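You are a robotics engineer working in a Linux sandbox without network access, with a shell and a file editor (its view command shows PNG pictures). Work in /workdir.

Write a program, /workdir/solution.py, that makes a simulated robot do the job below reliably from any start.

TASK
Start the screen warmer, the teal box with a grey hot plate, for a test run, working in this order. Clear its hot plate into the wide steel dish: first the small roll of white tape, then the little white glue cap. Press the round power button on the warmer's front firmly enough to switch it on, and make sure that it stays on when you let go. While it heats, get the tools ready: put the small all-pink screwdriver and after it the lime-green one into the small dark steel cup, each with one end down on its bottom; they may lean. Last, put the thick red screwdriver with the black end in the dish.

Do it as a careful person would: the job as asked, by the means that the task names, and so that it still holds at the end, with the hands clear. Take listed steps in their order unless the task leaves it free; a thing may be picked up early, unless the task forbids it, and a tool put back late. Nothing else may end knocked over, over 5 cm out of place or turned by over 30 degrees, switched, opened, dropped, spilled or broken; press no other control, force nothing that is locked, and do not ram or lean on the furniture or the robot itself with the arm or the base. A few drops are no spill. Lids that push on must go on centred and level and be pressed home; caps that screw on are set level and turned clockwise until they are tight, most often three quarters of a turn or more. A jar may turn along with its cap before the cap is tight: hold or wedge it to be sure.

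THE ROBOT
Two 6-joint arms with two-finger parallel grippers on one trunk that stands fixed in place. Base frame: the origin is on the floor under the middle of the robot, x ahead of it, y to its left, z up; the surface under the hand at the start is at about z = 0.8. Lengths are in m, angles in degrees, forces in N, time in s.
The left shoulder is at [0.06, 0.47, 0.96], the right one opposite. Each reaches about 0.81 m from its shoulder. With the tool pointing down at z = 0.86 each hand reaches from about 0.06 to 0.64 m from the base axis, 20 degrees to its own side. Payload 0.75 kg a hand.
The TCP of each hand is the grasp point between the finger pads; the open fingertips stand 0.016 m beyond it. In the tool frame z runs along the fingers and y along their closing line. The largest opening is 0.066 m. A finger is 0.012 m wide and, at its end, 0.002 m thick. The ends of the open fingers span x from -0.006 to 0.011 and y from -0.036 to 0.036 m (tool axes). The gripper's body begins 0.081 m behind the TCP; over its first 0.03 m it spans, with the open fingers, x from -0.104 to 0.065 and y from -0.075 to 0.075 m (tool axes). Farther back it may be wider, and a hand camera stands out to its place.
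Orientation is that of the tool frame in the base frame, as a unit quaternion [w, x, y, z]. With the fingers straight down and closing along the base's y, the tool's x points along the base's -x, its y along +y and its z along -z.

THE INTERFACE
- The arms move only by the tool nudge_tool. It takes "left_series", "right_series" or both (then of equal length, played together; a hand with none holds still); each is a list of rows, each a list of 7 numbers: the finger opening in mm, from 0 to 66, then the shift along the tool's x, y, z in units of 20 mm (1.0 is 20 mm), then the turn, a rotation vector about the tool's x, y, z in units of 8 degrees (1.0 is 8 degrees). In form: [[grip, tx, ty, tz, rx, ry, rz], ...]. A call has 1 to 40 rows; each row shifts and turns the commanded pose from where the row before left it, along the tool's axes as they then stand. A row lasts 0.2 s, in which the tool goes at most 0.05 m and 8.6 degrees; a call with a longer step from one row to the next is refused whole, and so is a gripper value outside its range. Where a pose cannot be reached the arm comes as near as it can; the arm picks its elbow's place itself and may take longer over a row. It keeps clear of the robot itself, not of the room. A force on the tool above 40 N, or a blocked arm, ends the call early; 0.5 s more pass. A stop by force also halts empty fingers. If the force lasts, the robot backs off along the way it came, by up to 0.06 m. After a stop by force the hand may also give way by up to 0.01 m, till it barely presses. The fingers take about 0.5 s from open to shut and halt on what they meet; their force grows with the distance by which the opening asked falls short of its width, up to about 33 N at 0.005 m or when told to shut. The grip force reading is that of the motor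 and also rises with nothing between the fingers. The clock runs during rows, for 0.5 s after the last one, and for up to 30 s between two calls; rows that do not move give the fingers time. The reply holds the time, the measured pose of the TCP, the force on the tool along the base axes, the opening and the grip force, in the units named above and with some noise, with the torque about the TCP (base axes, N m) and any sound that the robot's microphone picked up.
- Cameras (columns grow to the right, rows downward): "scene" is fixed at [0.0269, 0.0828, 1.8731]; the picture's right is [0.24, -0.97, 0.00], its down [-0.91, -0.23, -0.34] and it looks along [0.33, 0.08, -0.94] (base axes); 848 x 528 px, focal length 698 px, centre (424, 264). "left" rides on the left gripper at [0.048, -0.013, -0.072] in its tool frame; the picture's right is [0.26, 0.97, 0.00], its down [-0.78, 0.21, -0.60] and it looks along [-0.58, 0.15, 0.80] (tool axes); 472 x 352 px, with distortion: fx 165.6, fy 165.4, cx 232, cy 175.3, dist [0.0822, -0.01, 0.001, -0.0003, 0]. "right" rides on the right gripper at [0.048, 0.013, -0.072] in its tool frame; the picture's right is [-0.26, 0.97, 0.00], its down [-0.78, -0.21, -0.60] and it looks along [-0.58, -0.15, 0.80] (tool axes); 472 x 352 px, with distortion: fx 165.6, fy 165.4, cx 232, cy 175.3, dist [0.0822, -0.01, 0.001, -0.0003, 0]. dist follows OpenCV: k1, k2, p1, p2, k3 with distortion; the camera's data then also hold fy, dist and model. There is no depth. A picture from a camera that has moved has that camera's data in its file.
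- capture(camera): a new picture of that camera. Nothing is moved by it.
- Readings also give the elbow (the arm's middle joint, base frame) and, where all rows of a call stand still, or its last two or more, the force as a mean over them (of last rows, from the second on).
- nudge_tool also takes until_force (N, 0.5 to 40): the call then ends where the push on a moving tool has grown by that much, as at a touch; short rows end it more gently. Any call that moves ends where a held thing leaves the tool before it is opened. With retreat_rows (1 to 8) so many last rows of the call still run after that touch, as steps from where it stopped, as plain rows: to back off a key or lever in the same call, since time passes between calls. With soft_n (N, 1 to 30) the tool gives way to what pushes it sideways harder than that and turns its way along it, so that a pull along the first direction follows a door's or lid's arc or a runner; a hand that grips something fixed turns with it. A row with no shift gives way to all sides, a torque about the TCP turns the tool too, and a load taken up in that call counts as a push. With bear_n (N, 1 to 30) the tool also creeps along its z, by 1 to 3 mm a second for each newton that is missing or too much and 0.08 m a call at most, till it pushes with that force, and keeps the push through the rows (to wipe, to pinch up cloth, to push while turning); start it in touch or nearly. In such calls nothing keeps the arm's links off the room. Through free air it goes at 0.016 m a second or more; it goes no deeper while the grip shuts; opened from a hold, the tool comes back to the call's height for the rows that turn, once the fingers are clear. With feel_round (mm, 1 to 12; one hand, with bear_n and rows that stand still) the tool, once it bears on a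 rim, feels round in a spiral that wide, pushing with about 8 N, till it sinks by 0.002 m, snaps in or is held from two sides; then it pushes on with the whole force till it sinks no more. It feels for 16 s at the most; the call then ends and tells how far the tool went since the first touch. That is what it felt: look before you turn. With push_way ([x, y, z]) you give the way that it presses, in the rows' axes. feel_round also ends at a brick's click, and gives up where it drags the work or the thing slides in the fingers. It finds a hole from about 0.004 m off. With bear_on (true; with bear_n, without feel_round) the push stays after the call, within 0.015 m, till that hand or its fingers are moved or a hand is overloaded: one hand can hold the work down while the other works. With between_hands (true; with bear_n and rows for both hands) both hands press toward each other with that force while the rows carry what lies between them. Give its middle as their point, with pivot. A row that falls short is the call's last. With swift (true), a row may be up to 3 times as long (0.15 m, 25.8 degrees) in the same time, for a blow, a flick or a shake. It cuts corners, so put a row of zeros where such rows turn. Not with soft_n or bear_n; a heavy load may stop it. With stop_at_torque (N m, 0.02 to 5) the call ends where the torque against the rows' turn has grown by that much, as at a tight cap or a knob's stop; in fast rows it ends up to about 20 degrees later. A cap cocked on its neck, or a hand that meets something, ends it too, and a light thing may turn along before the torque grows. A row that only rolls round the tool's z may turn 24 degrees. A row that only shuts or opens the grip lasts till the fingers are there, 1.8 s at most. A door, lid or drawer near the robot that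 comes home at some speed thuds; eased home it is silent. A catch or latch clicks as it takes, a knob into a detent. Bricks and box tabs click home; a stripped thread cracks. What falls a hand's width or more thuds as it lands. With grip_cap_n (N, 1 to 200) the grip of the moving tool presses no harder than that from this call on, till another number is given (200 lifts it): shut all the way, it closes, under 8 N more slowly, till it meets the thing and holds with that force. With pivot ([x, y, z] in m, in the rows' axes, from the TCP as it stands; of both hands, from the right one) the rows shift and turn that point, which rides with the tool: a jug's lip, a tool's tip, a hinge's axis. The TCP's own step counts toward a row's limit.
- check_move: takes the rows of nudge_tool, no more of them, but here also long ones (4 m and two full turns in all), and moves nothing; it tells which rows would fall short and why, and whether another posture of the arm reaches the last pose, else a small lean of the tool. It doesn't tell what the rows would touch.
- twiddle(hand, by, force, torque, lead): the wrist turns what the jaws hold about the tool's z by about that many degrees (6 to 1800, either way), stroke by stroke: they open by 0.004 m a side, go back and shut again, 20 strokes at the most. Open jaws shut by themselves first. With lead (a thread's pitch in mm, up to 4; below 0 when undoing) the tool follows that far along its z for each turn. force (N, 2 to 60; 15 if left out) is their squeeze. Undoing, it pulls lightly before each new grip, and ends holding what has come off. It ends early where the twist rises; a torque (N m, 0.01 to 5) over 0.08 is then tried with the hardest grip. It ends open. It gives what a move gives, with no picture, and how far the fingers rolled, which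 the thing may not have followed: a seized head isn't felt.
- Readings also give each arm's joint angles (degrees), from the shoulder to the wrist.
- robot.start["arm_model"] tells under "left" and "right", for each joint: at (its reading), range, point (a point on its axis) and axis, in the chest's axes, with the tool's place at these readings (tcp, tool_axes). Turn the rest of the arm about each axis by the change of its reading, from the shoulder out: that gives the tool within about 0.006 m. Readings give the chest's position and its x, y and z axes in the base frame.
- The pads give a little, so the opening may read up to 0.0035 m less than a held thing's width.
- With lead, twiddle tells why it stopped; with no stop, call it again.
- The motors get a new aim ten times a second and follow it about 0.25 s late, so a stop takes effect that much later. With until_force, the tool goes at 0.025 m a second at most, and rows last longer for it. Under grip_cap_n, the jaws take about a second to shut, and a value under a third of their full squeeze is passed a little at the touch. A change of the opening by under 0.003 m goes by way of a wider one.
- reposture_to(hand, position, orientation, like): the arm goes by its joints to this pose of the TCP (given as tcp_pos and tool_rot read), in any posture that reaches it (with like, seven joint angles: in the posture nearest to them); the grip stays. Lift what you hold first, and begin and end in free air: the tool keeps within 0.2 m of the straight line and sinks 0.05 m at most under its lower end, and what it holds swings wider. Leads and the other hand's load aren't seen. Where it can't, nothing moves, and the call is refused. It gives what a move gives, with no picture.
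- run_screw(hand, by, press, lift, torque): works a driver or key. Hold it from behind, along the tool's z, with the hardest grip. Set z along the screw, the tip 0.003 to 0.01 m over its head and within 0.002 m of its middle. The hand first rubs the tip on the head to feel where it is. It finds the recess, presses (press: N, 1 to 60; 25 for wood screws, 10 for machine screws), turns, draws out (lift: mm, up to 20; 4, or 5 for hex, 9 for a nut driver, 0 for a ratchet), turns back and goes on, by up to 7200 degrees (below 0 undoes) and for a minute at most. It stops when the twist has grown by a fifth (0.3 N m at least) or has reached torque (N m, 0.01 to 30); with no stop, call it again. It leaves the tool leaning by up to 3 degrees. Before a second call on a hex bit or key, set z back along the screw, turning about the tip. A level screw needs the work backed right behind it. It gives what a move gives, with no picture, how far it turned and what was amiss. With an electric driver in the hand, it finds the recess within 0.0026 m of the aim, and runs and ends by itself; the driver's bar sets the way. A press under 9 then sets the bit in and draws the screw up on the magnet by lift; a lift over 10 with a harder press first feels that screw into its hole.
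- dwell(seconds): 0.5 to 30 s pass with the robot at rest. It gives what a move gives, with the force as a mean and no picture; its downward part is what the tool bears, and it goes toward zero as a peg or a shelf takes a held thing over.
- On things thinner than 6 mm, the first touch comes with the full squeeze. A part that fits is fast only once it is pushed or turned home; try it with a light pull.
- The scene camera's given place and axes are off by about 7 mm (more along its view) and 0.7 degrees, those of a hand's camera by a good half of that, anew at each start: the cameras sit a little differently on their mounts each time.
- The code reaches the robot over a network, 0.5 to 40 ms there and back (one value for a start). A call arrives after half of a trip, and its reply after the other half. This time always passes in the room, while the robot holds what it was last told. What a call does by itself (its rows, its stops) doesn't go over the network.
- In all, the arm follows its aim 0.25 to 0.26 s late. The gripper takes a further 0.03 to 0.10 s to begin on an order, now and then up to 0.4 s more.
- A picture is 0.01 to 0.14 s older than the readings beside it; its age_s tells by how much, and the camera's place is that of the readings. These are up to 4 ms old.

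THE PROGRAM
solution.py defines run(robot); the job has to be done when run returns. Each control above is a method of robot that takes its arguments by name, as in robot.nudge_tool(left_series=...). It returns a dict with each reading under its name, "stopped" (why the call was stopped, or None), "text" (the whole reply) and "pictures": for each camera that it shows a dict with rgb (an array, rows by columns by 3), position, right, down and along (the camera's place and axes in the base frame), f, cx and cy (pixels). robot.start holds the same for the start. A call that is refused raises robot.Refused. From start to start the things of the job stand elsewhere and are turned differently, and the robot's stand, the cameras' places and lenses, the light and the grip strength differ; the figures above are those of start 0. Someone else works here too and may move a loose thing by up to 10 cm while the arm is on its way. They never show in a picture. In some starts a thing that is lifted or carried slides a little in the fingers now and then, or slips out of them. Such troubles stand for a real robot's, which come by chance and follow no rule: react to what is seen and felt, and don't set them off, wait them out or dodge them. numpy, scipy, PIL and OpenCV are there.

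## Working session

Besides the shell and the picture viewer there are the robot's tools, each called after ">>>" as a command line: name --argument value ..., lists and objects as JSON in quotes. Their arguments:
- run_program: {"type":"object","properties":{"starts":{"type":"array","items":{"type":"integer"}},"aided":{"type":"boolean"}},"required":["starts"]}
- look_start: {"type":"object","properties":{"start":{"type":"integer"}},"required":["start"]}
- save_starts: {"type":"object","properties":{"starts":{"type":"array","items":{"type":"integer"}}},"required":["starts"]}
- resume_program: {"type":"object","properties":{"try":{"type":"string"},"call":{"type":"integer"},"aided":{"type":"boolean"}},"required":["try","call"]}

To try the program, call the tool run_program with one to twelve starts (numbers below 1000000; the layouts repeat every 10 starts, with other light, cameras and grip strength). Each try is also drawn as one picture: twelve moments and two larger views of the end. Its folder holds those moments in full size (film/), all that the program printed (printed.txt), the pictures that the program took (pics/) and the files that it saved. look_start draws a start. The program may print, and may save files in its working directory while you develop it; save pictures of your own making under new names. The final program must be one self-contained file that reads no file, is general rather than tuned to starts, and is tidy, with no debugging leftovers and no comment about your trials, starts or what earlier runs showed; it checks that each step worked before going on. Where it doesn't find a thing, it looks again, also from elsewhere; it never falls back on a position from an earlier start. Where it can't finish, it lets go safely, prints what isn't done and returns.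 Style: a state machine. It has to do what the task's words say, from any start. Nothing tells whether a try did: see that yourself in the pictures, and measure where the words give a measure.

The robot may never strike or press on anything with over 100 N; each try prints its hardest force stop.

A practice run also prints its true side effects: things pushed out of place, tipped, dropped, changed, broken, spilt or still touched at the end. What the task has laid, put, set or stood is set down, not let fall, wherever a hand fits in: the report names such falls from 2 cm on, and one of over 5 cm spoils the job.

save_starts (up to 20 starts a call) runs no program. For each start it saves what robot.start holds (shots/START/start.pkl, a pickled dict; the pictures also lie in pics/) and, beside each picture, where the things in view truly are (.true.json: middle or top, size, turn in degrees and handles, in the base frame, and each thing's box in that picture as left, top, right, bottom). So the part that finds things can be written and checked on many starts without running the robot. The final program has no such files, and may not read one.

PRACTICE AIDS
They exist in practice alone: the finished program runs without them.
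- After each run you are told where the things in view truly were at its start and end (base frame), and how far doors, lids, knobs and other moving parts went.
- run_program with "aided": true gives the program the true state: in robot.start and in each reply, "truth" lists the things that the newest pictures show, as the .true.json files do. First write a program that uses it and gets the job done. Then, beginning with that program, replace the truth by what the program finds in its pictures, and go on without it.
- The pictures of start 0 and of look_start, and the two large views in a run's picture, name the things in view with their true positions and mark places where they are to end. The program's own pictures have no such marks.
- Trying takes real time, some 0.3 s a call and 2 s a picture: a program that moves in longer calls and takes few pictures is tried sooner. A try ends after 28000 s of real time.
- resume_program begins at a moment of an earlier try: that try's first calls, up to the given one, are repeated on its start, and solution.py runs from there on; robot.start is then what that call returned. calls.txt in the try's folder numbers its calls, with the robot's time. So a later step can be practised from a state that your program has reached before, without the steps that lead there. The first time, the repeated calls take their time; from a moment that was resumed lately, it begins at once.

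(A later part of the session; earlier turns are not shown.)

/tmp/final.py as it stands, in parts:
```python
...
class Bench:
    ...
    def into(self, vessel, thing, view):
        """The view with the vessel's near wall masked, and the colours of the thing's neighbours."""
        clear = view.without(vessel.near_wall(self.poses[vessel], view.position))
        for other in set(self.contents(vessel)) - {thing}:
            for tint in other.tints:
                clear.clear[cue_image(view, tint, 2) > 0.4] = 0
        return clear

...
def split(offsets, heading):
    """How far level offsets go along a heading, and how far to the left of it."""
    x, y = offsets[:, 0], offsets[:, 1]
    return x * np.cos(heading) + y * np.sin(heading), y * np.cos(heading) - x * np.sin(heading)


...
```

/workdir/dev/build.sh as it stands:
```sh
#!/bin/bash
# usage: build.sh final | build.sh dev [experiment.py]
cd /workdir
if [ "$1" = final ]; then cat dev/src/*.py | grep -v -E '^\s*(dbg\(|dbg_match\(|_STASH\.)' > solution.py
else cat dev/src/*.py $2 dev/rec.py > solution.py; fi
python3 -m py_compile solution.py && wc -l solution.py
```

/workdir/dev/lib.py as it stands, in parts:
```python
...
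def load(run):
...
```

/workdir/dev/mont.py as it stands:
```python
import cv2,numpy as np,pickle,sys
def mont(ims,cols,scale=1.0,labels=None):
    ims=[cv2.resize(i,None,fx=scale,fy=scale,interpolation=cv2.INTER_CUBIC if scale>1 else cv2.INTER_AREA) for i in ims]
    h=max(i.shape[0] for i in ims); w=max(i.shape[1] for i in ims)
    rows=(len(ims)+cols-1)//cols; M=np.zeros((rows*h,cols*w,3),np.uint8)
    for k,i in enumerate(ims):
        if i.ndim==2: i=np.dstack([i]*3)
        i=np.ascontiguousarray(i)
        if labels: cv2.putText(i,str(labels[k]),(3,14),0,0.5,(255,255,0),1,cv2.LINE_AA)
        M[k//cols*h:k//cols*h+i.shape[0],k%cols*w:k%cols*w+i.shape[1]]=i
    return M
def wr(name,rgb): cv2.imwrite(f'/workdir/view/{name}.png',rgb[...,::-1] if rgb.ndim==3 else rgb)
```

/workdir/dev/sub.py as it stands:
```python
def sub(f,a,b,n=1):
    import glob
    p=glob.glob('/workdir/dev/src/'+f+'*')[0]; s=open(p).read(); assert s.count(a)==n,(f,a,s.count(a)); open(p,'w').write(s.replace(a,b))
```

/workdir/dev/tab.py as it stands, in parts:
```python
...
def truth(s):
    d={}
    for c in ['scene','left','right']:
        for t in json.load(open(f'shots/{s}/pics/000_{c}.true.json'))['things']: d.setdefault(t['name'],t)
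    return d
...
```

```bash
cd /workdir && cat dev/src/04_calib.py dev/src/06_shapes.py | sed '/^class Vessel/,/^class Warmer/{/^class Warmer/!d}'
```

```text
# ------------------------------------------------------------------------- calibration


def upright_features(image, usable, tile=360, margin=48):
    """Rows of strength, row, column and SIFT descriptor; found in tiles, to spare memory."""
    sift = cv2.SIFT_create(0, contrastThreshold=0.02, enable_precise_upscale=True)
    found = [np.zeros((0, 131), np.float32)]
    for corner in itertools.product(*(range(0, size, tile) for size in image.shape)):
        window = tuple(slice(max(first - margin, 0), first + tile + margin) for first in corner)
        inner = tuple(slice(first, first + tile) for first in corner)
        mask = np.zeros_like(usable)
        mask[inner] = usable[inner]
        spots = sift.detect(image[window], mask[window]) if mask.any() else ()
        spots = list({spot.pt: spot for spot in spots if spot.size < 14}.values())
        for spot in spots:
            spot.angle = 0
        if spots:
            spots, descriptors = sift.compute(image[window], spots)
            top, left = window[0].start, window[1].start
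            places = [(spot.response, top + spot.pt[1], left + spot.pt[0]) for spot in spots]
            found.append(np.hstack([np.float32(places), descriptors]))
    return np.vstack(found)


class Features:
    """The strongest features of a view, taken from its picture rectified onto the table."""

    def __init__(self, view, bounds):
        height = view.position[2] - NOMINAL_TABLE_Z
        low = np.maximum(view.position[:2] - 2 * height, bounds[0])
        high = np.minimum(view.position[:2] + 2 * height, bounds[1])
        sheet = Sheet(low, high, NOMINAL_TABLE_Z, np.clip(height / 270, 0.6 * MM, 1.1 * MM))
        grey = cv2.cvtColor(view.rgb, cv2.COLOR_RGB2GRAY)
        strips = np.array_split(np.arange(sheet.shape[0]), 32)
        pixels = np.vstack([np.float32(view.project(sheet.points(rows))) for rows in strips])
        image = lookup((255 * (grey / 255) ** 0.6).astype(np.uint8), pixels).reshape(sheet.shape)
        usable = np.uint8(lookup(view.clear, pixels) > 0.99).reshape(sheet.shape)
        found = upright_features(image, cv2.erode(usable, np.ones((9, 9))))
        if not len(found):
            raise Setback(f"the {view.camera} camera shows no detail of the bench")
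        _, cells, descriptors = np.split(found[np.argsort(-found[:, 0])[:2500]], (1, 3), axis=1)
        self.points = sheet.place(cells)
        self.bearings = view.bearings(view.project(self.points))
        self.descriptors = np.sqrt(descriptors / (descriptors.sum(axis=1, keepdims=True) + 1))

    def match(self, other):
        """Index pairs of alike features that also agree about the table's plane."""
        likeness = self.descriptors @ other.descriptors.T
        apart = cdist(self.points, other.points)
        likeness[apart > 0.07] = 0
        rows = np.arange(len(likeness))
        best = likeness.argmax(axis=1)
        mutual = likeness.argmax(axis=0)[best] == rows
        first = likeness[rows, best]
        likeness[rows, best] = 0
        good = mutual & (first > 0.85) & (1 - first < 0.6 * (1 - likeness.max(axis=1)))
        pairs = np.column_stack([rows[good], best[good]])
        if len(pairs) >= 10:
            here, there = self.points[pairs[:, 0], :2], other.points[pairs[:, 1], :2]
            _, agree = cv2.findHomography(here / MM, there / MM, cv2.RANSAC, 2.5)
            if agree is not None and agree.sum() >= 10:
                return pairs[agree[:, 0] > 0]
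        return pairs[:0]


class Calibration:
    """Where the hands and cameras truly are, as opposed to where they are read.

    The unknowns are each arm's joint offsets, each camera's seat on its mount and the
    table's height. They are fitted to features that several views have in common.
    """

    JOINTS = {"left": slice(0, 6), "right": slice(12, 18)}
    MOUNT = {"left": slice(6, 12), "right": slice(18, 24), "scene": slice(24, 30)}
    ARM_SPREAD = [1.0 * DEG] * 3 + [3.0 * DEG] * 3 + [4 * MM] * 3 + [0.4 * DEG] * 3
    SPREAD = np.array(2 * ARM_SPREAD + [8 * MM] * 3 + [0.7 * DEG] * 3 + [5 * MM])
    VIEW_SPREAD = np.array([0.5 * MM] * 3 + [0.12 * DEG] * 3)

    def __init__(self, chains):
        self.chains = chains
        self.values = np.zeros(len(self.SPREAD))

    @property
    def table(self):
        return NOMINAL_TABLE_Z + self.values[-1]

    def offsets(self, side):
        return self.values[self.JOINTS[side]]

    def correction(self, side, joints, values=None):
        """The motion that takes whatever rides on a hand from its read to its true place."""
        values = self.values if values is None else values
        true, read = self.chains[side].forward(joints + [values[self.JOINTS[side]], np.zeros(6)])
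        return true @ np.linalg.inv(read)

    def camera_pose(self, view, values=None):
        values = self.values if values is None else values
        seat = values[self.MOUNT[view.camera]]
        pose = view.read_pose @ make_pose(seat[:3], rotation(seat[3:]))
        if view.camera in SIDES:
            pose = self.correction(view.camera, view.joints, values) @ pose
        return pose

    def fit(self, views, bounds):
        """Adjusts the unknowns; tells for each view how many features bear it out."""
        owner, track, bearings, points = self._tracks([Features(v, bounds) for v in views])
        poses = np.array([self.camera_pose(view) for view in views])
        focal = np.array([view.focal[0] for view in views])[owner]
        across = unit(np.cross(bearings, [0, 1, 0]))
        normals = np.stack([across, np.cross(bearings, across)], axis=1) * focal[:, None, None]
        for softness in np.maximum(20 * 0.65 ** np.arange(16), 0.7):
            miss = self._step(views, poses, points, owner, track, normals, softness)
        for view in views:
            view.pose = self.camera_pose(view)
        return np.bincount(owner, miss < 1.0, len(views))

    @staticmethod
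    def _tracks(features):
        """Joins matched features into tracks that each stand for one point of the bench."""
        first = np.cumsum([0] + [len(f.points) for f in features])
        links = np.concatenate([
            features[i].match(features[j]) + (first[i], first[j])
            for i, j in itertools.combinations(range(len(features)), 2)
        ])
        if len(links) < 100:
            raise Setback("the cameras' pictures have too little in common")
        graph = sparse.coo_matrix((np.ones(len(links)), links.T), shape=(first[-1],) * 2)
        label = connected_components(graph, directed=False)[1]
        shared = np.bincount(label)[label] >= 2
        owner = np.repeat(np.arange(len(features)), np.diff(first))[shared]
        _, sample, track = np.unique(label[shared], return_index=True, return_inverse=True)
        bearings = np.concatenate([f.bearings for f in features])[shared]
        points = np.concatenate([f.points for f in features])[shared][sample]
        return owner, track, bearings, points

    def _step(self, views, poses, points, owner, track, normals, softness):
        """One Gauss-Newton step of the bundle adjustment; returns the misses in pixels."""
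        count, unknowns = len(points), len(self.values)
        size = 6 * len(views) + unknowns

        def rows(values, first_column, width):
            """Sparse Jacobian rows, each with one run of values from its first column on."""
            values = values.reshape(-1, values.shape[-1])
            columns = first_column.reshape(-1, 1) + np.arange(values.shape[1])
            starts = np.arange(len(values) + 1) * values.shape[1]
            shape = (len(values), width)
            return sparse.csr_matrix((values.ravel(), columns.ravel(), starts), shape=shape)

        # Each feature's ray should pass through its point.
        offset = points[track] - poses[owner, :3, 3]
        distance = np.linalg.norm(offset, axis=1)[:, None, None]
        ray = unit(offset)[:, None, :]
        planes = normals @ np.swapaxes(poses[owner, :3, :3], 1, 2)
        error = np.sum(planes * ray, axis=2)
        miss = np.linalg.norm(error, axis=1)
        weight = (2 / np.sqrt(1 + (miss / softness) ** 2))[:, None, None]
        slope = (planes - error[..., None] * ray) / distance * weight
        turn = np.cross(planes, ray) * weight
        by_point = [rows(slope, np.repeat(3 * track, 2), 3 * count)]
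        by_camera = [rows(np.dstack([-slope, turn]), np.repeat(6 * owner, 2), size)]
        errors = [(error * weight[..., 0]).ravel()]

        # Most points lie on the table or on flat things; none lies under it.
        rise = points[:, 2] - self.table
        spread = np.where(rise > 0, 2.5 * MM, 1.5 * MM)
        weight = 0.3 / np.sqrt(spread**2 + rise**2)[:, None]
        by_point.append(rows(weight, 3 * np.arange(count) + 2, 3 * count))
        by_camera.append(rows(-weight, np.full(count, size - 1), size))
        errors.append(rise * weight[:, 0])

        # Each view stands near where the unknowns put it, and these are small.
        prior = np.diag(1 / np.r_[np.tile(self.VIEW_SPREAD, len(views)), self.SPREAD])
        departure = []
        for i, view in enumerate(views):
            expected = self.camera_pose(view)
            departure.append(difference(poses[i], expected))
            for k, probe in enumerate(np.eye(unknowns) * 1e-5):
                change = difference(self.camera_pose(view, self.values + probe), expected) / 1e-5
                prior[6 * i : 6 * i + 6, k - unknowns] = -change / self.VIEW_SPREAD
        departure = np.r_[np.ravel(departure), self.values] * np.diag(prior)

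        by_point, by_camera = sparse.vstack(by_point), sparse.vstack(by_camera)
        errors = np.concatenate(errors)
        blocks = (by_point.T @ by_point + sparse.identity(3 * count)).tobsr((3, 3))
        blocks.data = np.linalg.inv(blocks.data)
        mixed = by_camera.T @ by_point
        pull = by_point.T @ errors
        normal = (by_camera.T @ by_camera - mixed @ blocks @ mixed.T).toarray() + prior.T @ prior
        gradient = by_camera.T @ errors - mixed @ (blocks @ pull) + prior.T @ departure
        step = -np.linalg.solve(normal, gradient)
        points -= (blocks @ (pull + mixed.T @ step)).reshape(-1, 3)
        for i in range(len(views)):
            poses[i] = nudged(poses[i], step[6 * i : 6 * i + 6])
        self.values += step[-unknowns:]
        return miss


# ------------------------------------------------------------------------------ shapes

# Ranges of hue (degrees), saturation and value.
COLOURS = {
    "lime": ((58, 105), (0.3, 2), (0.15, 2)),
    "orange": ((0, 28), (0.62, 2), (0.2, 2)),
    "red": ((-15, 18), (0.52, 2), (0.15, 2)),
    "pink": ((-32, 8), (0.2, 0.62), (0.3, 2)),
    "teal": ((172, 215), (0.3, 2), (0.08, 0.55)),
    "white": ((-360, 360), (-1, 0.22), (0.42, 2)),
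    "black": ((-360, 360), (-1, 0.4), (-1, 0.3)),
}


def circle(radius, spacing):
    """Evenly spread outward directions for points on a circle."""
    count = int(np.clip(2 * np.pi * radius / spacing, 8, 64))
    return level(np.arange(count) * 2 * np.pi / count)


def along(start, end, spacing):
    """The middles of equal pieces of a stretch."""
    count = max(int(round(abs(end - start) / spacing)), 1)
    return start + (np.arange(count) + 0.5) * (end - start) / count


def box_distance(excess):
    """Signed distance from a box, given by how far a point lies beyond each pair of faces."""
    return np.linalg.norm(np.maximum(excess, 0), axis=-1) + np.minimum(excess.max(axis=-1), 0)


class Shape:
    """How a thing looks: marks where pictures of it show an edge or a colour.

    A mark holds a point, a direction or weight, and the normals of the two faces of which
    one has to be turned to the camera. The origin is the thing's middle. The x axis of a
    round thing is turned to each camera, so that its outline stays at the same marks.
    """

    round = True
    slender = False
    colour = None
    probe = np.zeros(3)

    def __init__(self, name, least_merit, radius, length):
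        self.name = name
        self.least_merit = least_merit
        self.radius = radius
        self.length = length
        self.size = max(radius, length / 2)
        self.marks = {}
        ring = radius * circle(radius, 30 * MM)
        self.hull = np.concatenate([ring - length / 2 * UP, ring + length / 2 * UP])

    def depth_below(self, lean):
        return self.length / 2

    def mark(self, cue, points, values, normal, other_normal=None):
        columns = (points, values, normal, normal if other_normal is None else other_normal)
        marks = np.stack(np.broadcast_arrays(*columns), axis=-2).reshape(-1, 4, 3)
        self.marks[cue] = np.concatenate([self.marks.get(cue, marks[:0]), marks])

    def mark_ring(self, height, radius, outward, facing):
        """A circular edge between a wall that faces out (1) or in (-1) and an end face."""
        out = circle(radius, 3 * MM)
        points = radius * out + height * UP
        self.mark("edge", points, np.cross(UP, out), outward * out, facing * UP)


class Solid(Shape):
    """A solid of revolution, from its sections: (length in mm, radius in mm, colour)."""

    def __init__(self, name, least_merit, colour, sections):
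        lengths, radii, colours = zip(*sections)
        super().__init__(name, least_merit, max(radii) * MM, sum(lengths) * MM)
        self.colour = colour
        self.tints = set(colours) - {None, "white", "black"}
        self.slender = self.length > 6 * self.radius
        self.radii = np.array(radii) * MM
        self.ends = np.cumsum((0,) + lengths) * MM - self.length / 2
        middles = (self.ends[:-1] + self.ends[1:]) / 2
        self.balance = np.average(middles, weights=self.radii**2 * lengths)
        leans = 90 * DEG + span(15 * DEG, 0.25 * DEG)
        self.lying = leans[np.argmin(self.depth_below(leans) + self.balance * np.cos(leans))]
        self.spine = np.linspace(-0.5, 0.5, 12)[:, None] * self.length * UP
        front, side = np.eye(3)[:2]
        for start, end, radius, tint in zip(self.ends, self.ends[1:], self.radii, colours):
            if radius > 2 * MM:
                outline = along(start, end, 3 * MM)[:, None, None] * UP
                self.mark("edge", outline + [radius * side, -radius * side], UP, front)
            if tint:
                middle = along(start, end, 4 * MM)[:, None, None] * UP
                inside = radius * level(np.array([-40, 0, 40]) * DEG)
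                self.mark(tint, middle + inside, 1.0 if tint in self.tints else 2.0, front)
                if tint in self.tints:
                    beside = (radius + 4 * MM) * side
                    self.mark(tint, middle + [beside, -beside], -1.5, front)
        around = np.r_[0, self.radii, 0]
        for height, below, above in zip(self.ends, around, around[1:]):
            if abs(below - above) > 1.6 * MM:
                self.mark_ring(height, max(below, above), 1, np.sign(below - above))
        self.skin = np.concatenate([
            radius * circle(radius, 7 * MM) + height * UP
            for start, end, radius in zip(self.ends, self.ends[1:], self.radii)
            for height in np.linspace(start, end, int((end - start) / (8 * MM)) + 2)
        ])

    def radius_at(self, height):
        return self.radii[np.searchsorted(self.ends[1:-1], height)]

    def depth_below(self, lean):
        """How far the lowest point lies under the middle when the axis leans so."""
        lean = np.asarray(lean)[..., None]
        ends = np.maximum(-self.ends[:-1] * np.cos(lean), -self.ends[1:] * np.cos(lean))
        return np.max(ends + self.radii * np.abs(np.sin(lean)), axis=-1)

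    def distance(self, points):
        """How far points, given in the thing's own frame, are from it."""
        height = points[..., 2]
        across = np.hypot(points[..., 0], points[..., 1]) - self.radius_at(height)
        return box_distance(np.stack([across, np.abs(height) - self.length / 2], axis=-1))


class Roll(Solid):
    """A white roll, whose upper rim gleams."""

    def __init__(self, name, least_merit, height, radius, bore):
        super().__init__(name, least_merit, "white", [(height, radius, None)])
        rim, out = (radius + bore) / 2 * MM, circle(self.radius, 4 * MM)
        self.probe = rim * np.eye(3)[1]
        for end in (-1, 1):
            face = end * self.length / 2 * UP
            self.mark_ring(face[2], bore * MM, 0, end)
            self.mark("gleam", face + rim * out, 1.0, end * UP)
            self.mark("gleam", face + (rim - 5 * MM) * out, -0.5, end * UP)
            self.mark("gleam", face + (rim + 5 * MM) * out, -0.5, end * UP)


class Cap(Solid):
    """A white cone on a flange. The fingers take the flange, as the cone would shoot out."""

    def __init__(self, name, least_merit, height, flange, foot, top):
        sections = [(0.2 * height, flange, None)]
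        sections += [(0.4 * height, radius, None) for radius in ((3 * foot + top) / 4, top)]
        super().__init__(name, least_merit, "white", sections)
        self.balance = -0.25 * self.length
        self.marks = {}
        self.probe = self.length / 2 * UP
        front, side = np.eye(3)[:2]
        for way in (side, -side):
            low, high = foot * MM * way - self.probe + 3 * MM * UP, top * MM * way + self.probe
            outline = np.linspace(low, high, 9)[1:]
            self.mark("edge", outline, unit(high - low), front)
            self.mark("gleam", outline[1::3] + 3.5 * MM * way, -0.5, front)
        middle = np.linspace(-0.3, 0.4, 3)[:, None] * self.length * UP
        self.mark("gleam", middle + top * MM * front, 0.7, front)
        out = circle(top * MM, 1.5 * MM)
        self.mark("edge", top * MM * out + self.probe, np.cross(UP, out), out, UP)
        self.mark("gleam", 0.5 * top * MM * out + self.probe, 1.0, UP - 0.2 * front)
        self.mark("gleam", 2.5 * top * MM * out + self.probe, -1.5, UP - 0.2 * front)
        out = circle(self.radius, 3 * MM)
        ring = (flange - 0.6) * MM * out - self.probe
        self.mark("edge", ring, np.cross(UP, out), out, -UP)
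        self.mark("edge", ring + 3 * MM * UP, np.cross(UP, out), out + 0.6 * UP)


class Warmer(Shape):
    """A teal box under a grey plate. Its x axis points out of a long side."""

    round = False
    colour = "white"
    BODY = np.array([75, 110, 42]) * MM
    PLATE = np.array([70, 104, 42]) * MM
    probe = BODY * UP

    def __init__(self, name, least_merit):
        super().__init__(name, least_merit, np.hypot(*self.BODY[:2]), 2 * self.BODY[2])
        self.floor = self.BODY[2]
        self.hull = box_corners(np.outer(self.BODY, (-1, 1)))
        for out in level(np.arange(4) * np.pi / 2):
            side = np.cross(UP, out)
            reach = np.abs(side) @ self.PLATE - 8 * MM
            line = along(-reach, reach, 8 * MM)[:, None] * side
            edge = line + (out + UP) * self.PLATE
            self.mark("edge", edge, side, UP)
            self.mark("white", edge - 8 * MM * out, 1.0, UP)
            self.mark("white", edge + 5 * MM * out, -1.0, UP)
            for height in (-25 * MM, 25 * MM):
                self.mark("teal", line[::2] + out * self.BODY + height * UP, 1.0, out - 0.2 * UP)

    def distance(self, points):
        return box_distance(np.abs(points) - self.BODY)


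class Button(Shape):
    """A black disc in a grey bezel on a teal wall.

    Its z axis points out of the wall and its x axis down; the display lies to its left.
    """

    STANDOFF = 5 * MM
    DISPLAY = np.column_stack(grid(np.arange(-7, 4), np.arange(-73, -36), -5)) * MM

    def __init__(self, name, least_merit):
        super().__init__(name, least_merit, 8.5 * MM, 0.0)
        self.mark_ring(0.0, 6.5 * MM, 0, 1)
        self.mark_ring(-2 * MM, self.radius, 0, 1)
        out = circle(self.radius, 4 * MM)
        self.mark("teal", 14 * MM * out - 4 * MM * UP, 1.0, UP)
        self.mark("teal", 6 * MM * out, -1.0, UP)


WARMER = Warmer("screen warmer", 0.45)
BUTTON = Button("power button", 0.5)
DISH = Vessel("steel dish", 0.3, 42, 75.5, 14, 63, leans=(72, 80, 88, 92, 100, 108))
CUP = Vessel("steel cup", 0.29, 52, 32.5, 4, 24.5, leans=(15, 30, 45))
TAPE = Roll("tape roll", 0.35, height=14, radius=16.5, bore=14)
CAP = Cap("glue cap", 0.35, height=22, flange=6.3, foot=4.9, top=2.9)
# The screwdrivers' sections run from the tip to the rear end.
PINK = Solid("pink screwdriver", 0.38, "pink", [
    (9.5, 1, None), (9, 2.2, None), (13, 3.6, "pink"), (16, 6.2, "pink"), (20.5, 4.7, "pink"),
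    (15.5, 6.2, "pink"), (18.5, 4.7, "pink"), (8.5, 8, "pink"),
])
GREEN = Solid("lime-green screwdriver", 0.36, "lime", [
    (20, 1, None), (13.5, 4.5, None), (40.5, 6.7, "lime"), (34, 5.3, "lime"), (9.5, 10.3, "orange"),
])
RED = Solid("red screwdriver", 0.28, "red", [
    (18.5, 1.3, None), (13, 4.6, "white"), (7, 2.2, None), (6, 8.4, "white"), (20, 7.2, "red"),
    (60.5, 8.4, "red"), (4, 8.2, "white"), (9, 8.7, "black"),
])
```

```bash
cd /workdir && sed -n 1335p solution.py && python3 - <<'E'
exec(open('/workdir/dev/sub.py').read())
sub('07',"The view with the vessel's near wall masked, and the colours of the thing's neighbours.","The view with the vessel's near wall masked, and the colours of what else is in it.")
E
bash dev/build.sh final && awk 'length>100' solution.py | wc -l && cp solution.py /tmp/final.py && cp solution.py dev/final_026.py.txt
```

```text
        """The view with the vessel's near wall masked, and the colours of the thing's neighbours."""
2392 solution.py
0
```

>>> run_program --starts '[300,311,322,333,344]'

```text
start 300: the program ran to its end; ended at 738 s after 305 calls; force stops 0; side effects: none; picture: runs/026_start300/film.png
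truly, at the start (base frame, m): tape roll middle [0.425, 0.58, 0.891], turned -90.0 degrees; steel parts dish middle [0.595, -0.019, 0.821], turned -90.0 degrees; glue cap middle [0.355, 0.58, 0.895], turned -90.0 degrees; screen warmer key middle [0.313, 0.57, 0.837], slid to -0.0 (shut 0.0, open 0.002); pink screwdriver middle [0.498, -0.232, 0.806], turned 83.0 degrees; steel rinse cup middle [0.31, 0.096, 0.826], turned -158.0 degrees; green screwdriver middle [0.383, 0.239, 0.807], turned -144.0 degrees; red screwdriver middle [0.499, 0.164, 0.808], turned -104.0 degrees; bottle cap middle [0.36, -0.494, 0.98], turned -152.0 degrees; alcohol bottle middle [0.36, -0.494, 0.893], turned -152.0 degrees; microfibre cloth middle [0.438, -0.424, 0.805], its own corners [[0.376, -0.418, 0.803], [0.391, -0.463, 0.804], [0.496, -0.44, 0.806], [0.473, -0.374, 0.803]], 44% lying open; black wrapper middle [0.437, -0.499, 0.8], its own corners [[0.399, -0.48, 0.8], [0.409, -0.534, 0.8], [0.476, -0.518, 0.8], [0.465, -0.465, 0.801]], 100% lying open; camera module middle [0.475, -0.449, 0.806], turned -115.0 degrees; broad tweezer leg middle [0.362, -0.365, 0.81], turned to -0.0 degrees (shut 0.0, open 4.0); old battery middle [0.49, -0.432, 0.802], turned -124.0 degrees; broad tweezers middle [0.36, -0.367, 0.806], turned -125.0 degrees
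truly, at the end (base frame, m): tape roll middle [0.56, -0.045, 0.821], turned 150.0 degrees; steel parts dish middle [0.595, -0.016, 0.821], turned -88.0 degrees; screen warmer key middle [0.314, 0.57, 0.837], slid to -0.0 (shut 0.0, open 0.002); pink screwdriver middle [0.311, 0.11, 0.843], turned 87.0 degrees; steel rinse cup middle [0.31, 0.096, 0.826], turned -158.0 degrees; green screwdriver middle [0.312, 0.081, 0.846], turned -120.0 degrees; red screwdriver middle [0.608, -0.026, 0.834], turned -118.0 degrees; screen warmer middle [0.391, 0.65, 0.842], turned -90.0 degrees; main board middle [0.35, -0.83, 0.801], turned -78.0 degrees; screen warmer cord middle [0.366, 0.913, 0.81]; red lead middle [0.476, -0.598, 0.805]; black wrapper middle [0.437, -0.499, 0.8], its own corners [[0.399, -0.48, 0.8], [0.409, -0.534, 0.8], [0.476, -0.518, 0.8], [0.465, -0.465, 0.801]], 100% lying open; pliers middle [0.35, -0.958, 0.808], turned -10.0 degrees
truly, parts that move: screen warmer key slides from 0 (shut) to 2 (open) mm: -0 at the start, -0 to 1.5 on the way, -0 at the end; broad tweezer leg turns from 0 (shut) to 4 (open) degrees: -0 at the start, -0 to -0 on the way, -0 at the end; gold swivel cap turns from 0 (shut) to 360 (open) degrees: 0.1 at the start, 0.1 to 0.1 on the way, 0.1 at the end; green swivel cap turns from 0 (shut) to 360 (open) degrees: 0 at the start, 0 to 2.8 on the way, 2.8 at the end; fine tweezer leg turns from 0 (shut) to 6 (open) degrees: -0 at the start, -0 to -0 on the way, -0 at the end; pink swivel cap turns from 0 (shut) to 360 (open) degrees: -0 at the start, -0.6 to -0 on the way, -0.6 at the end; battery starter key slides from 0 (shut) to 2 (open) mm: -0 at the start, -0 to -0 on the way, -0 at the end; uv glue lamp key slides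 from 0 (shut) to 2 (open) mm: -0 at the start, -0 to -0 on the way, -0 at the end
The job is done.

start 311: the program ran to its end; ended at 695 s after 289 calls; force stops 0; side effects: none; picture: runs/026_start311/film.png
truly, at the start (base frame, m): tape roll middle [0.425, 0.58, 0.891], turned -90.0 degrees; steel parts dish middle [0.595, -0.019, 0.821], turned -90.0 degrees; glue cap middle [0.355, 0.58, 0.895], turned -90.0 degrees; screen warmer key middle [0.313, 0.57, 0.837], slid to -0.0 (shut 0.0, open 0.002); pink screwdriver middle [0.498, -0.232, 0.806], turned 83.0 degrees; steel rinse cup middle [0.426, 0.064, 0.826], turned 59.0 degrees; green screwdriver middle [0.383, 0.239, 0.807], turned -144.0 degrees; red screwdriver middle [0.499, 0.164, 0.808], turned -104.0 degrees; bottle cap middle [0.36, -0.494, 0.98], turned -152.0 degrees; alcohol bottle middle [0.36, -0.494, 0.893], turned -152.0 degrees; microfibre cloth middle [0.438, -0.424, 0.805], its own corners [[0.376, -0.418, 0.803], [0.391, -0.463, 0.804], [0.496, -0.44, 0.806], [0.473, -0.374, 0.803]], 44% lying open; black wrapper middle [0.437, -0.499, 0.8], its own corners [[0.399, -0.48, 0.8], [0.409, -0.534, 0.8], [0.476, -0.518, 0.8], [0.465, -0.465, 0.801]], 100% lying open; camera module middle [0.475, -0.449, 0.806], turned -115.0 degrees; broad tweezer leg middle [0.362, -0.365, 0.81], turned to -0.0 degrees (shut 0.0, open 4.0); old battery middle [0.49, -0.432, 0.802], turned -124.0 degrees; broad tweezers middle [0.36, -0.367, 0.806], turned -125.0 degrees
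truly, at the end (base frame, m): tape roll middle [0.569, -0.014, 0.821], turned 119.0 degrees; steel parts dish middle [0.593, -0.017, 0.821], turned -90.0 degrees; glue cap middle [0.596, 0.015, 0.825], turned -21.0 degrees; screen warmer key middle [0.313, 0.57, 0.837], slid to -0.0 (shut 0.0, open 0.002); pink screwdriver middle [0.436, 0.075, 0.843], turned 63.0 degrees; steel rinse cup middle [0.426, 0.064, 0.826], turned 59.0 degrees; green screwdriver middle [0.418, 0.053, 0.845], turned -108.0 degrees; red screwdriver middle [0.587, -0.041, 0.835], turned 149.0 degrees; screen warmer middle [0.39, 0.65, 0.842], turned -90.0 degrees; alcohol bottle middle [0.36, -0.494, 0.893], turned -152.0 degrees; main board middle [0.35, -0.83, 0.801], turned -78.0 degrees; screen warmer cord middle [0.366, 0.913, 0.81]; red lead middle [0.476, -0.598, 0.805]; black wrapper middle [0.437, -0.499, 0.8], its own corners [[0.399, -0.48, 0.8], [0.409, -0.534, 0.8], [0.476, -0.518, 0.8], [0.465, -0.465, 0.801]], 100% lying open; pliers middle [0.35, -0.958, 0.808], turned -10.0 degrees
truly, parts that move: screen warmer key slides from 0 (shut) to 2 (open) mm: -0 at the start, -0 to 1.5 on the way, -0 at the end; broad tweezer leg turns from 0 (shut) to 4 (open) degrees: -0 at the start, -0 to -0 on the way, -0 at the end; green swivel cap turns from 0 (shut) to 360 (open) degrees: 0 at the start, -2.3 to 0 on the way, -2.3 at the end; gold swivel cap turns from 0 (shut) to 360 (open) degrees: 0.1 at the start, 0.1 to 0.1 on the way, 0.1 at the end; red swivel cap turns from 0 (shut) to 360 (open) degrees: -0 at the start, -4.3 to 3.4 on the way, 3.4 at the end; fine tweezer leg turns from 0 (shut) to 6 (open) degrees: -0 at the start, -0 to -0 on the way, -0 at the end; pink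 swivel cap turns from 0 (shut) to 360 (open) degrees: -0 at the start, -1.3 to -0 on the way, -0.6 at the end; battery starter key slides from 0 (shut) to 2 (open) mm: -0 at the start, -0 to -0 on the way, -0 at the end
The job is done.

start 322: the program ran to its end; ended at 734 s after 305 calls; force stops 0; side effects: none; picture: runs/026_start322/film.png
truly, at the start (base frame, m): tape roll middle [0.425, 0.58, 0.891], turned -90.0 degrees; steel parts dish middle [0.595, -0.019, 0.821], turned -90.0 degrees; glue cap middle [0.355, 0.58, 0.895], turned -90.0 degrees; screen warmer key middle [0.313, 0.57, 0.837], slid to -0.0 (shut 0.0, open 0.002); pink screwdriver middle [0.498, -0.232, 0.806], turned 83.0 degrees; steel rinse cup middle [0.414, 0.087, 0.826], turned -110.0 degrees; green screwdriver middle [0.383, 0.239, 0.807], turned -144.0 degrees; red screwdriver middle [0.499, 0.164, 0.808], turned -104.0 degrees; bottle cap middle [0.36, -0.494, 0.98], turned -152.0 degrees; alcohol bottle middle [0.36, -0.494, 0.893], turned -152.0 degrees; microfibre cloth middle [0.438, -0.424, 0.805], its own corners [[0.376, -0.418, 0.803], [0.391, -0.463, 0.804], [0.496, -0.44, 0.806], [0.473, -0.374, 0.803]], 44% lying open; black wrapper middle [0.437, -0.499, 0.8], its own corners [[0.399, -0.48, 0.8], [0.409, -0.534, 0.8], [0.476, -0.518, 0.8], [0.465, -0.465, 0.801]], 100% lying open; camera module middle [0.475, -0.449, 0.806], turned -115.0 degrees; broad tweezer leg middle [0.362, -0.365, 0.81], turned to -0.0 degrees (shut 0.0, open 4.0); old battery middle [0.49, -0.432, 0.802], turned -124.0 degrees; broad tweezers middle [0.36, -0.367, 0.806], turned -125.0 degrees
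truly, at the end (base frame, m): tape roll middle [0.575, -0.011, 0.821], turned 111.0 degrees; steel parts dish middle [0.593, -0.017, 0.821], turned -89.0 degrees; glue cap middle [0.574, 0.016, 0.825], turned -6.0 degrees; screen warmer key middle [0.314, 0.57, 0.837], slid to -0.0 (shut 0.0, open 0.002); pink screwdriver middle [0.425, 0.096, 0.843], turned 48.0 degrees; steel rinse cup middle [0.414, 0.087, 0.826], turned -110.0 degrees; green screwdriver middle [0.404, 0.077, 0.846], turned -122.0 degrees; red screwdriver middle [0.591, -0.054, 0.838], turned 127.0 degrees; screen warmer middle [0.391, 0.65, 0.842], turned -90.0 degrees; main board middle [0.35, -0.83, 0.801], turned -78.0 degrees; screen warmer cord middle [0.366, 0.913, 0.81]; red lead middle [0.476, -0.598, 0.805]; pliers middle [0.35, -0.958, 0.808], turned -10.0 degrees
truly, parts that move: screen warmer key slides from 0 (shut) to 2 (open) mm: -0 at the start, -0 to 1.5 on the way, -0 at the end; broad tweezer leg turns from 0 (shut) to 4 (open) degrees: -0 at the start, -0 to -0 on the way, -0 at the end; gold swivel cap turns from 0 (shut) to 360 (open) degrees: 0.1 at the start, 0.1 to 0.1 on the way, 0.1 at the end; fine tweezer leg turns from 0 (shut) to 6 (open) degrees: -0 at the start, -0 to -0 on the way, -0 at the end; pink swivel cap turns from 0 (shut) to 360 (open) degrees: -0 at the start, -1.7 to -0 on the way, -1.7 at the end; battery starter key slides from 0 (shut) to 2 (open) mm: -0 at the start, -0 to -0 on the way, -0 at the end; uv glue lamp key slides from 0 (shut) to 2 (open) mm: -0 at the start, -0 to -0 on the way, -0 at the end; cover glass slides from 0 (shut) to 6 (open) mm: 0 at the start, 0 to 0 on the way, 0 at the end
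The job is done.

start 333: the program ran to its end; ended at 745 s after 308 calls; force stops 0; side effects: none; picture: runs/026_start333/film.png
truly, at the start (base frame, m): tape roll middle [0.425, 0.58, 0.891], turned -90.0 degrees; steel parts dish middle [0.595, -0.019, 0.821], turned -90.0 degrees; glue cap middle [0.355, 0.58, 0.895], turned -90.0 degrees; screen warmer key middle [0.313, 0.57, 0.837], slid to -0.0 (shut 0.0, open 0.002); pink screwdriver middle [0.498, -0.232, 0.806], turned 83.0 degrees; steel rinse cup middle [0.374, 0.125, 0.826], turned 124.0 degrees; green screwdriver middle [0.383, 0.239, 0.807], turned -144.0 degrees; red screwdriver middle [0.499, 0.164, 0.808], turned -104.0 degrees; bottle cap middle [0.36, -0.494, 0.98], turned -152.0 degrees; alcohol bottle middle [0.36, -0.494, 0.893], turned -152.0 degrees; microfibre cloth middle [0.438, -0.424, 0.805], its own corners [[0.376, -0.418, 0.803], [0.391, -0.463, 0.804], [0.496, -0.44, 0.806], [0.473, -0.374, 0.803]], 44% lying open; black wrapper middle [0.437, -0.499, 0.8], its own corners [[0.399, -0.48, 0.8], [0.409, -0.534, 0.8], [0.476, -0.518, 0.8], [0.465, -0.465, 0.801]], 100% lying open; camera module middle [0.475, -0.449, 0.806], turned -115.0 degrees; broad tweezer leg middle [0.362, -0.365, 0.81], turned to -0.0 degrees (shut 0.0, open 4.0); old battery middle [0.49, -0.432, 0.802], turned -124.0 degrees; broad tweezers middle [0.36, -0.367, 0.806], turned -125.0 degrees
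truly, at the end (base frame, m): tape roll middle [0.569, -0.013, 0.821], turned 89.0 degrees; steel parts dish middle [0.594, -0.016, 0.821], turned -87.0 degrees; screen warmer key middle [0.314, 0.57, 0.837], slid to -0.0 (shut 0.0, open 0.002); pink screwdriver middle [0.384, 0.135, 0.843], turned 38.0 degrees; steel rinse cup middle [0.374, 0.125, 0.826], turned 124.0 degrees; green screwdriver middle [0.362, 0.116, 0.846], turned -104.0 degrees; red screwdriver middle [0.592, -0.037, 0.835], turned 159.0 degrees; screen warmer middle [0.391, 0.65, 0.842], turned -90.0 degrees; alcohol bottle middle [0.36, -0.494, 0.893], turned -152.0 degrees; main board middle [0.35, -0.83, 0.801], turned -78.0 degrees; screen warmer cord middle [0.365, 0.913, 0.81]; red lead middle [0.476, -0.598, 0.805]; pliers middle [0.35, -0.958, 0.808], turned -10.0 degrees; black wrapper middle [0.437, -0.499, 0.8], its own corners [[0.399, -0.48, 0.8], [0.409, -0.534, 0.8], [0.476, -0.518, 0.8], [0.465, -0.465, 0.801]], 100% lying open
truly, parts that move: screen warmer key slides from 0 (shut) to 2 (open) mm: -0 at the start, -0 to 1.5 on the way, -0 at the end; broad tweezer leg turns from 0 (shut) to 4 (open) degrees: -0 at the start, -0 to -0 on the way, -0 at the end; green swivel cap turns from 0 (shut) to 360 (open) degrees: 0 at the start, -2.7 to 0 on the way, -2.7 at the end; gold swivel cap turns from 0 (shut) to 360 (open) degrees: 0.1 at the start, 0.1 to 0.1 on the way, 0.1 at the end; red swivel cap turns from 0 (shut) to 360 (open) degrees: -0 at the start, -0 to 6.5 on the way, 6.5 at the end; fine tweezer leg turns from 0 (shut) to 6 (open) degrees: -0 at the start, -0 to -0 on the way, -0 at the end; pink swivel cap turns from 0 (shut) to 360 (open) degrees: -0 at the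 start, -0.9 to -0 on the way, -0.9 at the end; battery starter key slides from 0 (shut) to 2 (open) mm: -0 at the start, -0 to -0 on the way, -0 at the end
The job is done.

start 344: the program ran to its end; ended at 694 s after 287 calls; force stops 0; side effects: none; picture: runs/026_start344/film.png
truly, at the start (base frame, m): tape roll middle [0.425, 0.58, 0.891], turned -90.0 degrees; steel parts dish middle [0.595, -0.019, 0.821], turned -90.0 degrees; glue cap middle [0.355, 0.58, 0.895], turned -90.0 degrees; screen warmer key middle [0.313, 0.57, 0.837], slid to -0.0 (shut 0.0, open 0.002); pink screwdriver middle [0.498, -0.232, 0.806], turned 83.0 degrees; steel rinse cup middle [0.439, 0.067, 0.826], turned 26.0 degrees; green screwdriver middle [0.383, 0.239, 0.807], turned -144.0 degrees; red screwdriver middle [0.499, 0.164, 0.808], turned -104.0 degrees; bottle cap middle [0.36, -0.494, 0.98], turned -152.0 degrees; alcohol bottle middle [0.36, -0.494, 0.893], turned -152.0 degrees; microfibre cloth middle [0.438, -0.424, 0.805], its own corners [[0.376, -0.418, 0.803], [0.391, -0.463, 0.804], [0.496, -0.44, 0.806], [0.473, -0.374, 0.803]], 44% lying open; black wrapper middle [0.437, -0.499, 0.8], its own corners [[0.399, -0.48, 0.8], [0.409, -0.534, 0.8], [0.476, -0.518, 0.8], [0.465, -0.465, 0.801]], 100% lying open; camera module middle [0.475, -0.449, 0.806], turned -115.0 degrees; broad tweezer leg middle [0.362, -0.365, 0.81], turned to -0.0 degrees (shut 0.0, open 4.0); old battery middle [0.49, -0.432, 0.802], turned -124.0 degrees; broad tweezers middle [0.36, -0.367, 0.806], turned -125.0 degrees
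truly, at the end (base frame, m): tape roll middle [0.593, -0.001, 0.821], turned 116.0 degrees; steel parts dish middle [0.594, -0.016, 0.821], turned -86.0 degrees; screen warmer key middle [0.314, 0.57, 0.837], slid to -0.0 (shut 0.0, open 0.002); pink screwdriver middle [0.448, 0.077, 0.843], turned 43.0 degrees; steel rinse cup middle [0.439, 0.067, 0.826], turned 26.0 degrees; green screwdriver middle [0.43, 0.055, 0.846], turned -116.0 degrees; red screwdriver middle [0.589, -0.046, 0.835], turned -173.0 degrees; bottle cap middle [0.36, -0.494, 0.98], turned -152.0 degrees; screen warmer middle [0.391, 0.65, 0.842], turned -90.0 degrees; alcohol bottle middle [0.36, -0.494, 0.893], turned -152.0 degrees; main board middle [0.35, -0.83, 0.801], turned -78.0 degrees; screen warmer cord middle [0.366, 0.913, 0.81]; red lead middle [0.476, -0.598, 0.805]; pliers middle [0.35, -0.958, 0.808], turned -10.0 degrees; black wrapper middle [0.437, -0.499, 0.8], its own corners [[0.399, -0.48, 0.8], [0.409, -0.534, 0.8], [0.476, -0.518, 0.8], [0.465, -0.465, 0.801]], 100% lying open
truly, parts that move: screen warmer key slides from 0 (shut) to 2 (open) mm: -0 at the start, -0 to 1.5 on the way, -0 at the end; broad tweezer leg turns from 0 (shut) to 4 (open) degrees: -0 at the start, -0 to -0 on the way, -0 at the end; green swivel cap turns from 0 (shut) to 360 (open) degrees: 0 at the start, 0 to 0.8 on the way, 0.8 at the end; red swivel cap turns from 0 (shut) to 360 (open) degrees: -0 at the start, -1.6 to 4.6 on the way, 4.6 at the end; fine tweezer leg turns from 0 (shut) to 6 (open) degrees: -0 at the start, -0 to -0 on the way, -0 at the end; pink swivel cap turns from 0 (shut) to 360 (open) degrees: -0 at the start, -0.9 to -0 on the way, -0.9 at the end; gold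 swivel cap turns from 0 (shut) to 360 (open) degrees: 0.1 at the start, 0.1 to 0.1 on the way, 0.1 at the end; battery starter key slides from 0 (shut) to 2 (open) mm: -0 at the start, -0 to -0 on the way, -0 at the end
The job is done.
```

```bash
cd /workdir; cmp solution.py /tmp/final.py && echo same; ls runs/026_start300 runs/026_start300/film | head -40; ls runs/026_start300/pics | tail -24; tail -12 runs/026_start300/calls.txt | cut -c1-140; python3 -c "
import json,glob
f=sorted(glob.glob('/workdir/runs/026_start300/pics/*.json'))[-1]; print(f, open(f).read()[:600])"
```

```text
same
runs/026_start300:
calls.txt
film
film.png
pics
printed.txt
solution.py

runs/026_start300/film:
00_0s.png
01_42s.png
02_118s.png
03_174s.png
04_237s.png
05_317s.png
06_361s.png
07_447s.png
08_558s.png
09_606s.png
10_692s.png
11_738s.png
301_left.json
301_left.png
302_scene.json
302_scene.png
305_left.json
305_left.png
306_left.json
306_left.png
322_left.json
322_left.png
325_left.json
325_left.png
326_scene.json
326_scene.png
328_left.json
328_left.png
330_left.json
330_left.png
331_scene.json
331_scene.png
333_left.json
333_left.png
335_left.json
335_left.png
294 709.1 s capture
295 709.1 s capture
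296 717.1 s nudge_tool
297 717.2 s capture
298 722.1 s nudge_tool
299 722.1 s capture
300 722.1 s capture
301 731.2 s nudge_tool
302 731.3 s capture
303 733.8 s nudge_tool
304 733.8 s capture
305 738.1 s nudge_tool
/workdir/runs/026_start300/pics/335_left.json {"position": [0.1855, 0.5933, 0.9193], "right": [-0.1463, 0.9664, -0.211], "down": [0.1155, 0.2285, 0.9667], "along": [0.9825, 0.1171, -0.145], "f": 165.6, "cx": 232.0, "cy": 175.3, "fy": 165.4, "dist": [0.0822, -0.01, 0.001, -0.0003, 0], "model": "radial", "age_s": 0.031}
```

```bash
cd /workdir && cat > dev/endpics.py <<'E'
# usage: endpics.py RUNPREFIX ; last close views of dish, cup and display, and the plate, per start
import glob,json,sys,cv2,numpy as np
sys.path.insert(0,'/workdir/dev'); import tab
from mont import mont,wr
def proj(j,p):
    d=np.array(p)-j['position']; z=d@j['along']; return np.array([d@j['right']/z*j['f']+j['cx'],d@j['down']/z*j['f']+j['cy']]),z
ims=[];lab=[]
for run in sorted(sum((glob.glob(f'/workdir/runs/{p}*') for p in sys.argv[1:]),[])):
    st=int(run.split('start')[-1]); cup=np.array(tab.truth(st%10)['steel rinse cup']['centre'])+(0,0,0.025)
    fs=sorted(glob.glob(run+'/pics/*.json'),key=lambda f:int(f.split('/')[-1].split('_')[0])); J=[(f,json.load(open(f))) for f in fs]
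    def crop(f,j,p,r):
        u,z=proj(j,p); k=r*j['f']/z; im=cv2.imread(f[:-4]+'png')[...,::-1]; n=200
        return cv2.warpAffine(im,np.array([[2*k/n,0,u[0]-k],[0,2*k/n,u[1]-k]]),(n,n),flags=cv2.INTER_CUBIC|cv2.WARP_INVERSE_MAP)
    for p,r,cnt in (((0.595,-0.019,0.825),0.095,2),(cup,0.085,2),((0.31,0.595,0.837),0.07,1)):
        near=[(f,j) for f,j in J if 'scene' not in f and 0.05<proj(j,p)[1]<0.3 and np.linalg.norm(proj(j,p)[0]-(j['cx'],j['cy']))<130 and (cnt==2 or j['along'][2]>-0.5)]
        if cnt==2: near=[(f,j) for f,j in near if np.linalg.norm(np.cross(np.array(p)-j['position'],j['along']))/np.linalg.norm(np.array(p)-j['position'])<0.6]
        best=sorted(near[-4:],key=lambda x:np.linalg.norm(np.array(p)-x[1]['position']))[:cnt] if cnt==2 and r<0.09 else near[-cnt:]
        if r>0.09:
            late=[x for x in near if int(x[0].split('/')[-1].split('_')[0])>0][-6:]
            best=sorted(late,key=lambda x:np.linalg.norm(proj(x[1],p)[0]-(x[1]['cx']+0,x[1]['cy']-60)))[:2]
        for f,j in best: ims.append(crop(f,j,p,r)); lab.append(f"{st}:{f.split('/')[-1].split('_')[0]}")
    f,j=[x for x in J if 'scene' in x[0]][-1]; ims.append(crop(f,j,(0.39,0.65,0.884),0.15)); lab.append(str(st))
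wr('a',mont(ims,6,1,lab))
E
python3 dev/endpics.py 026
```

```text
(no output)
```

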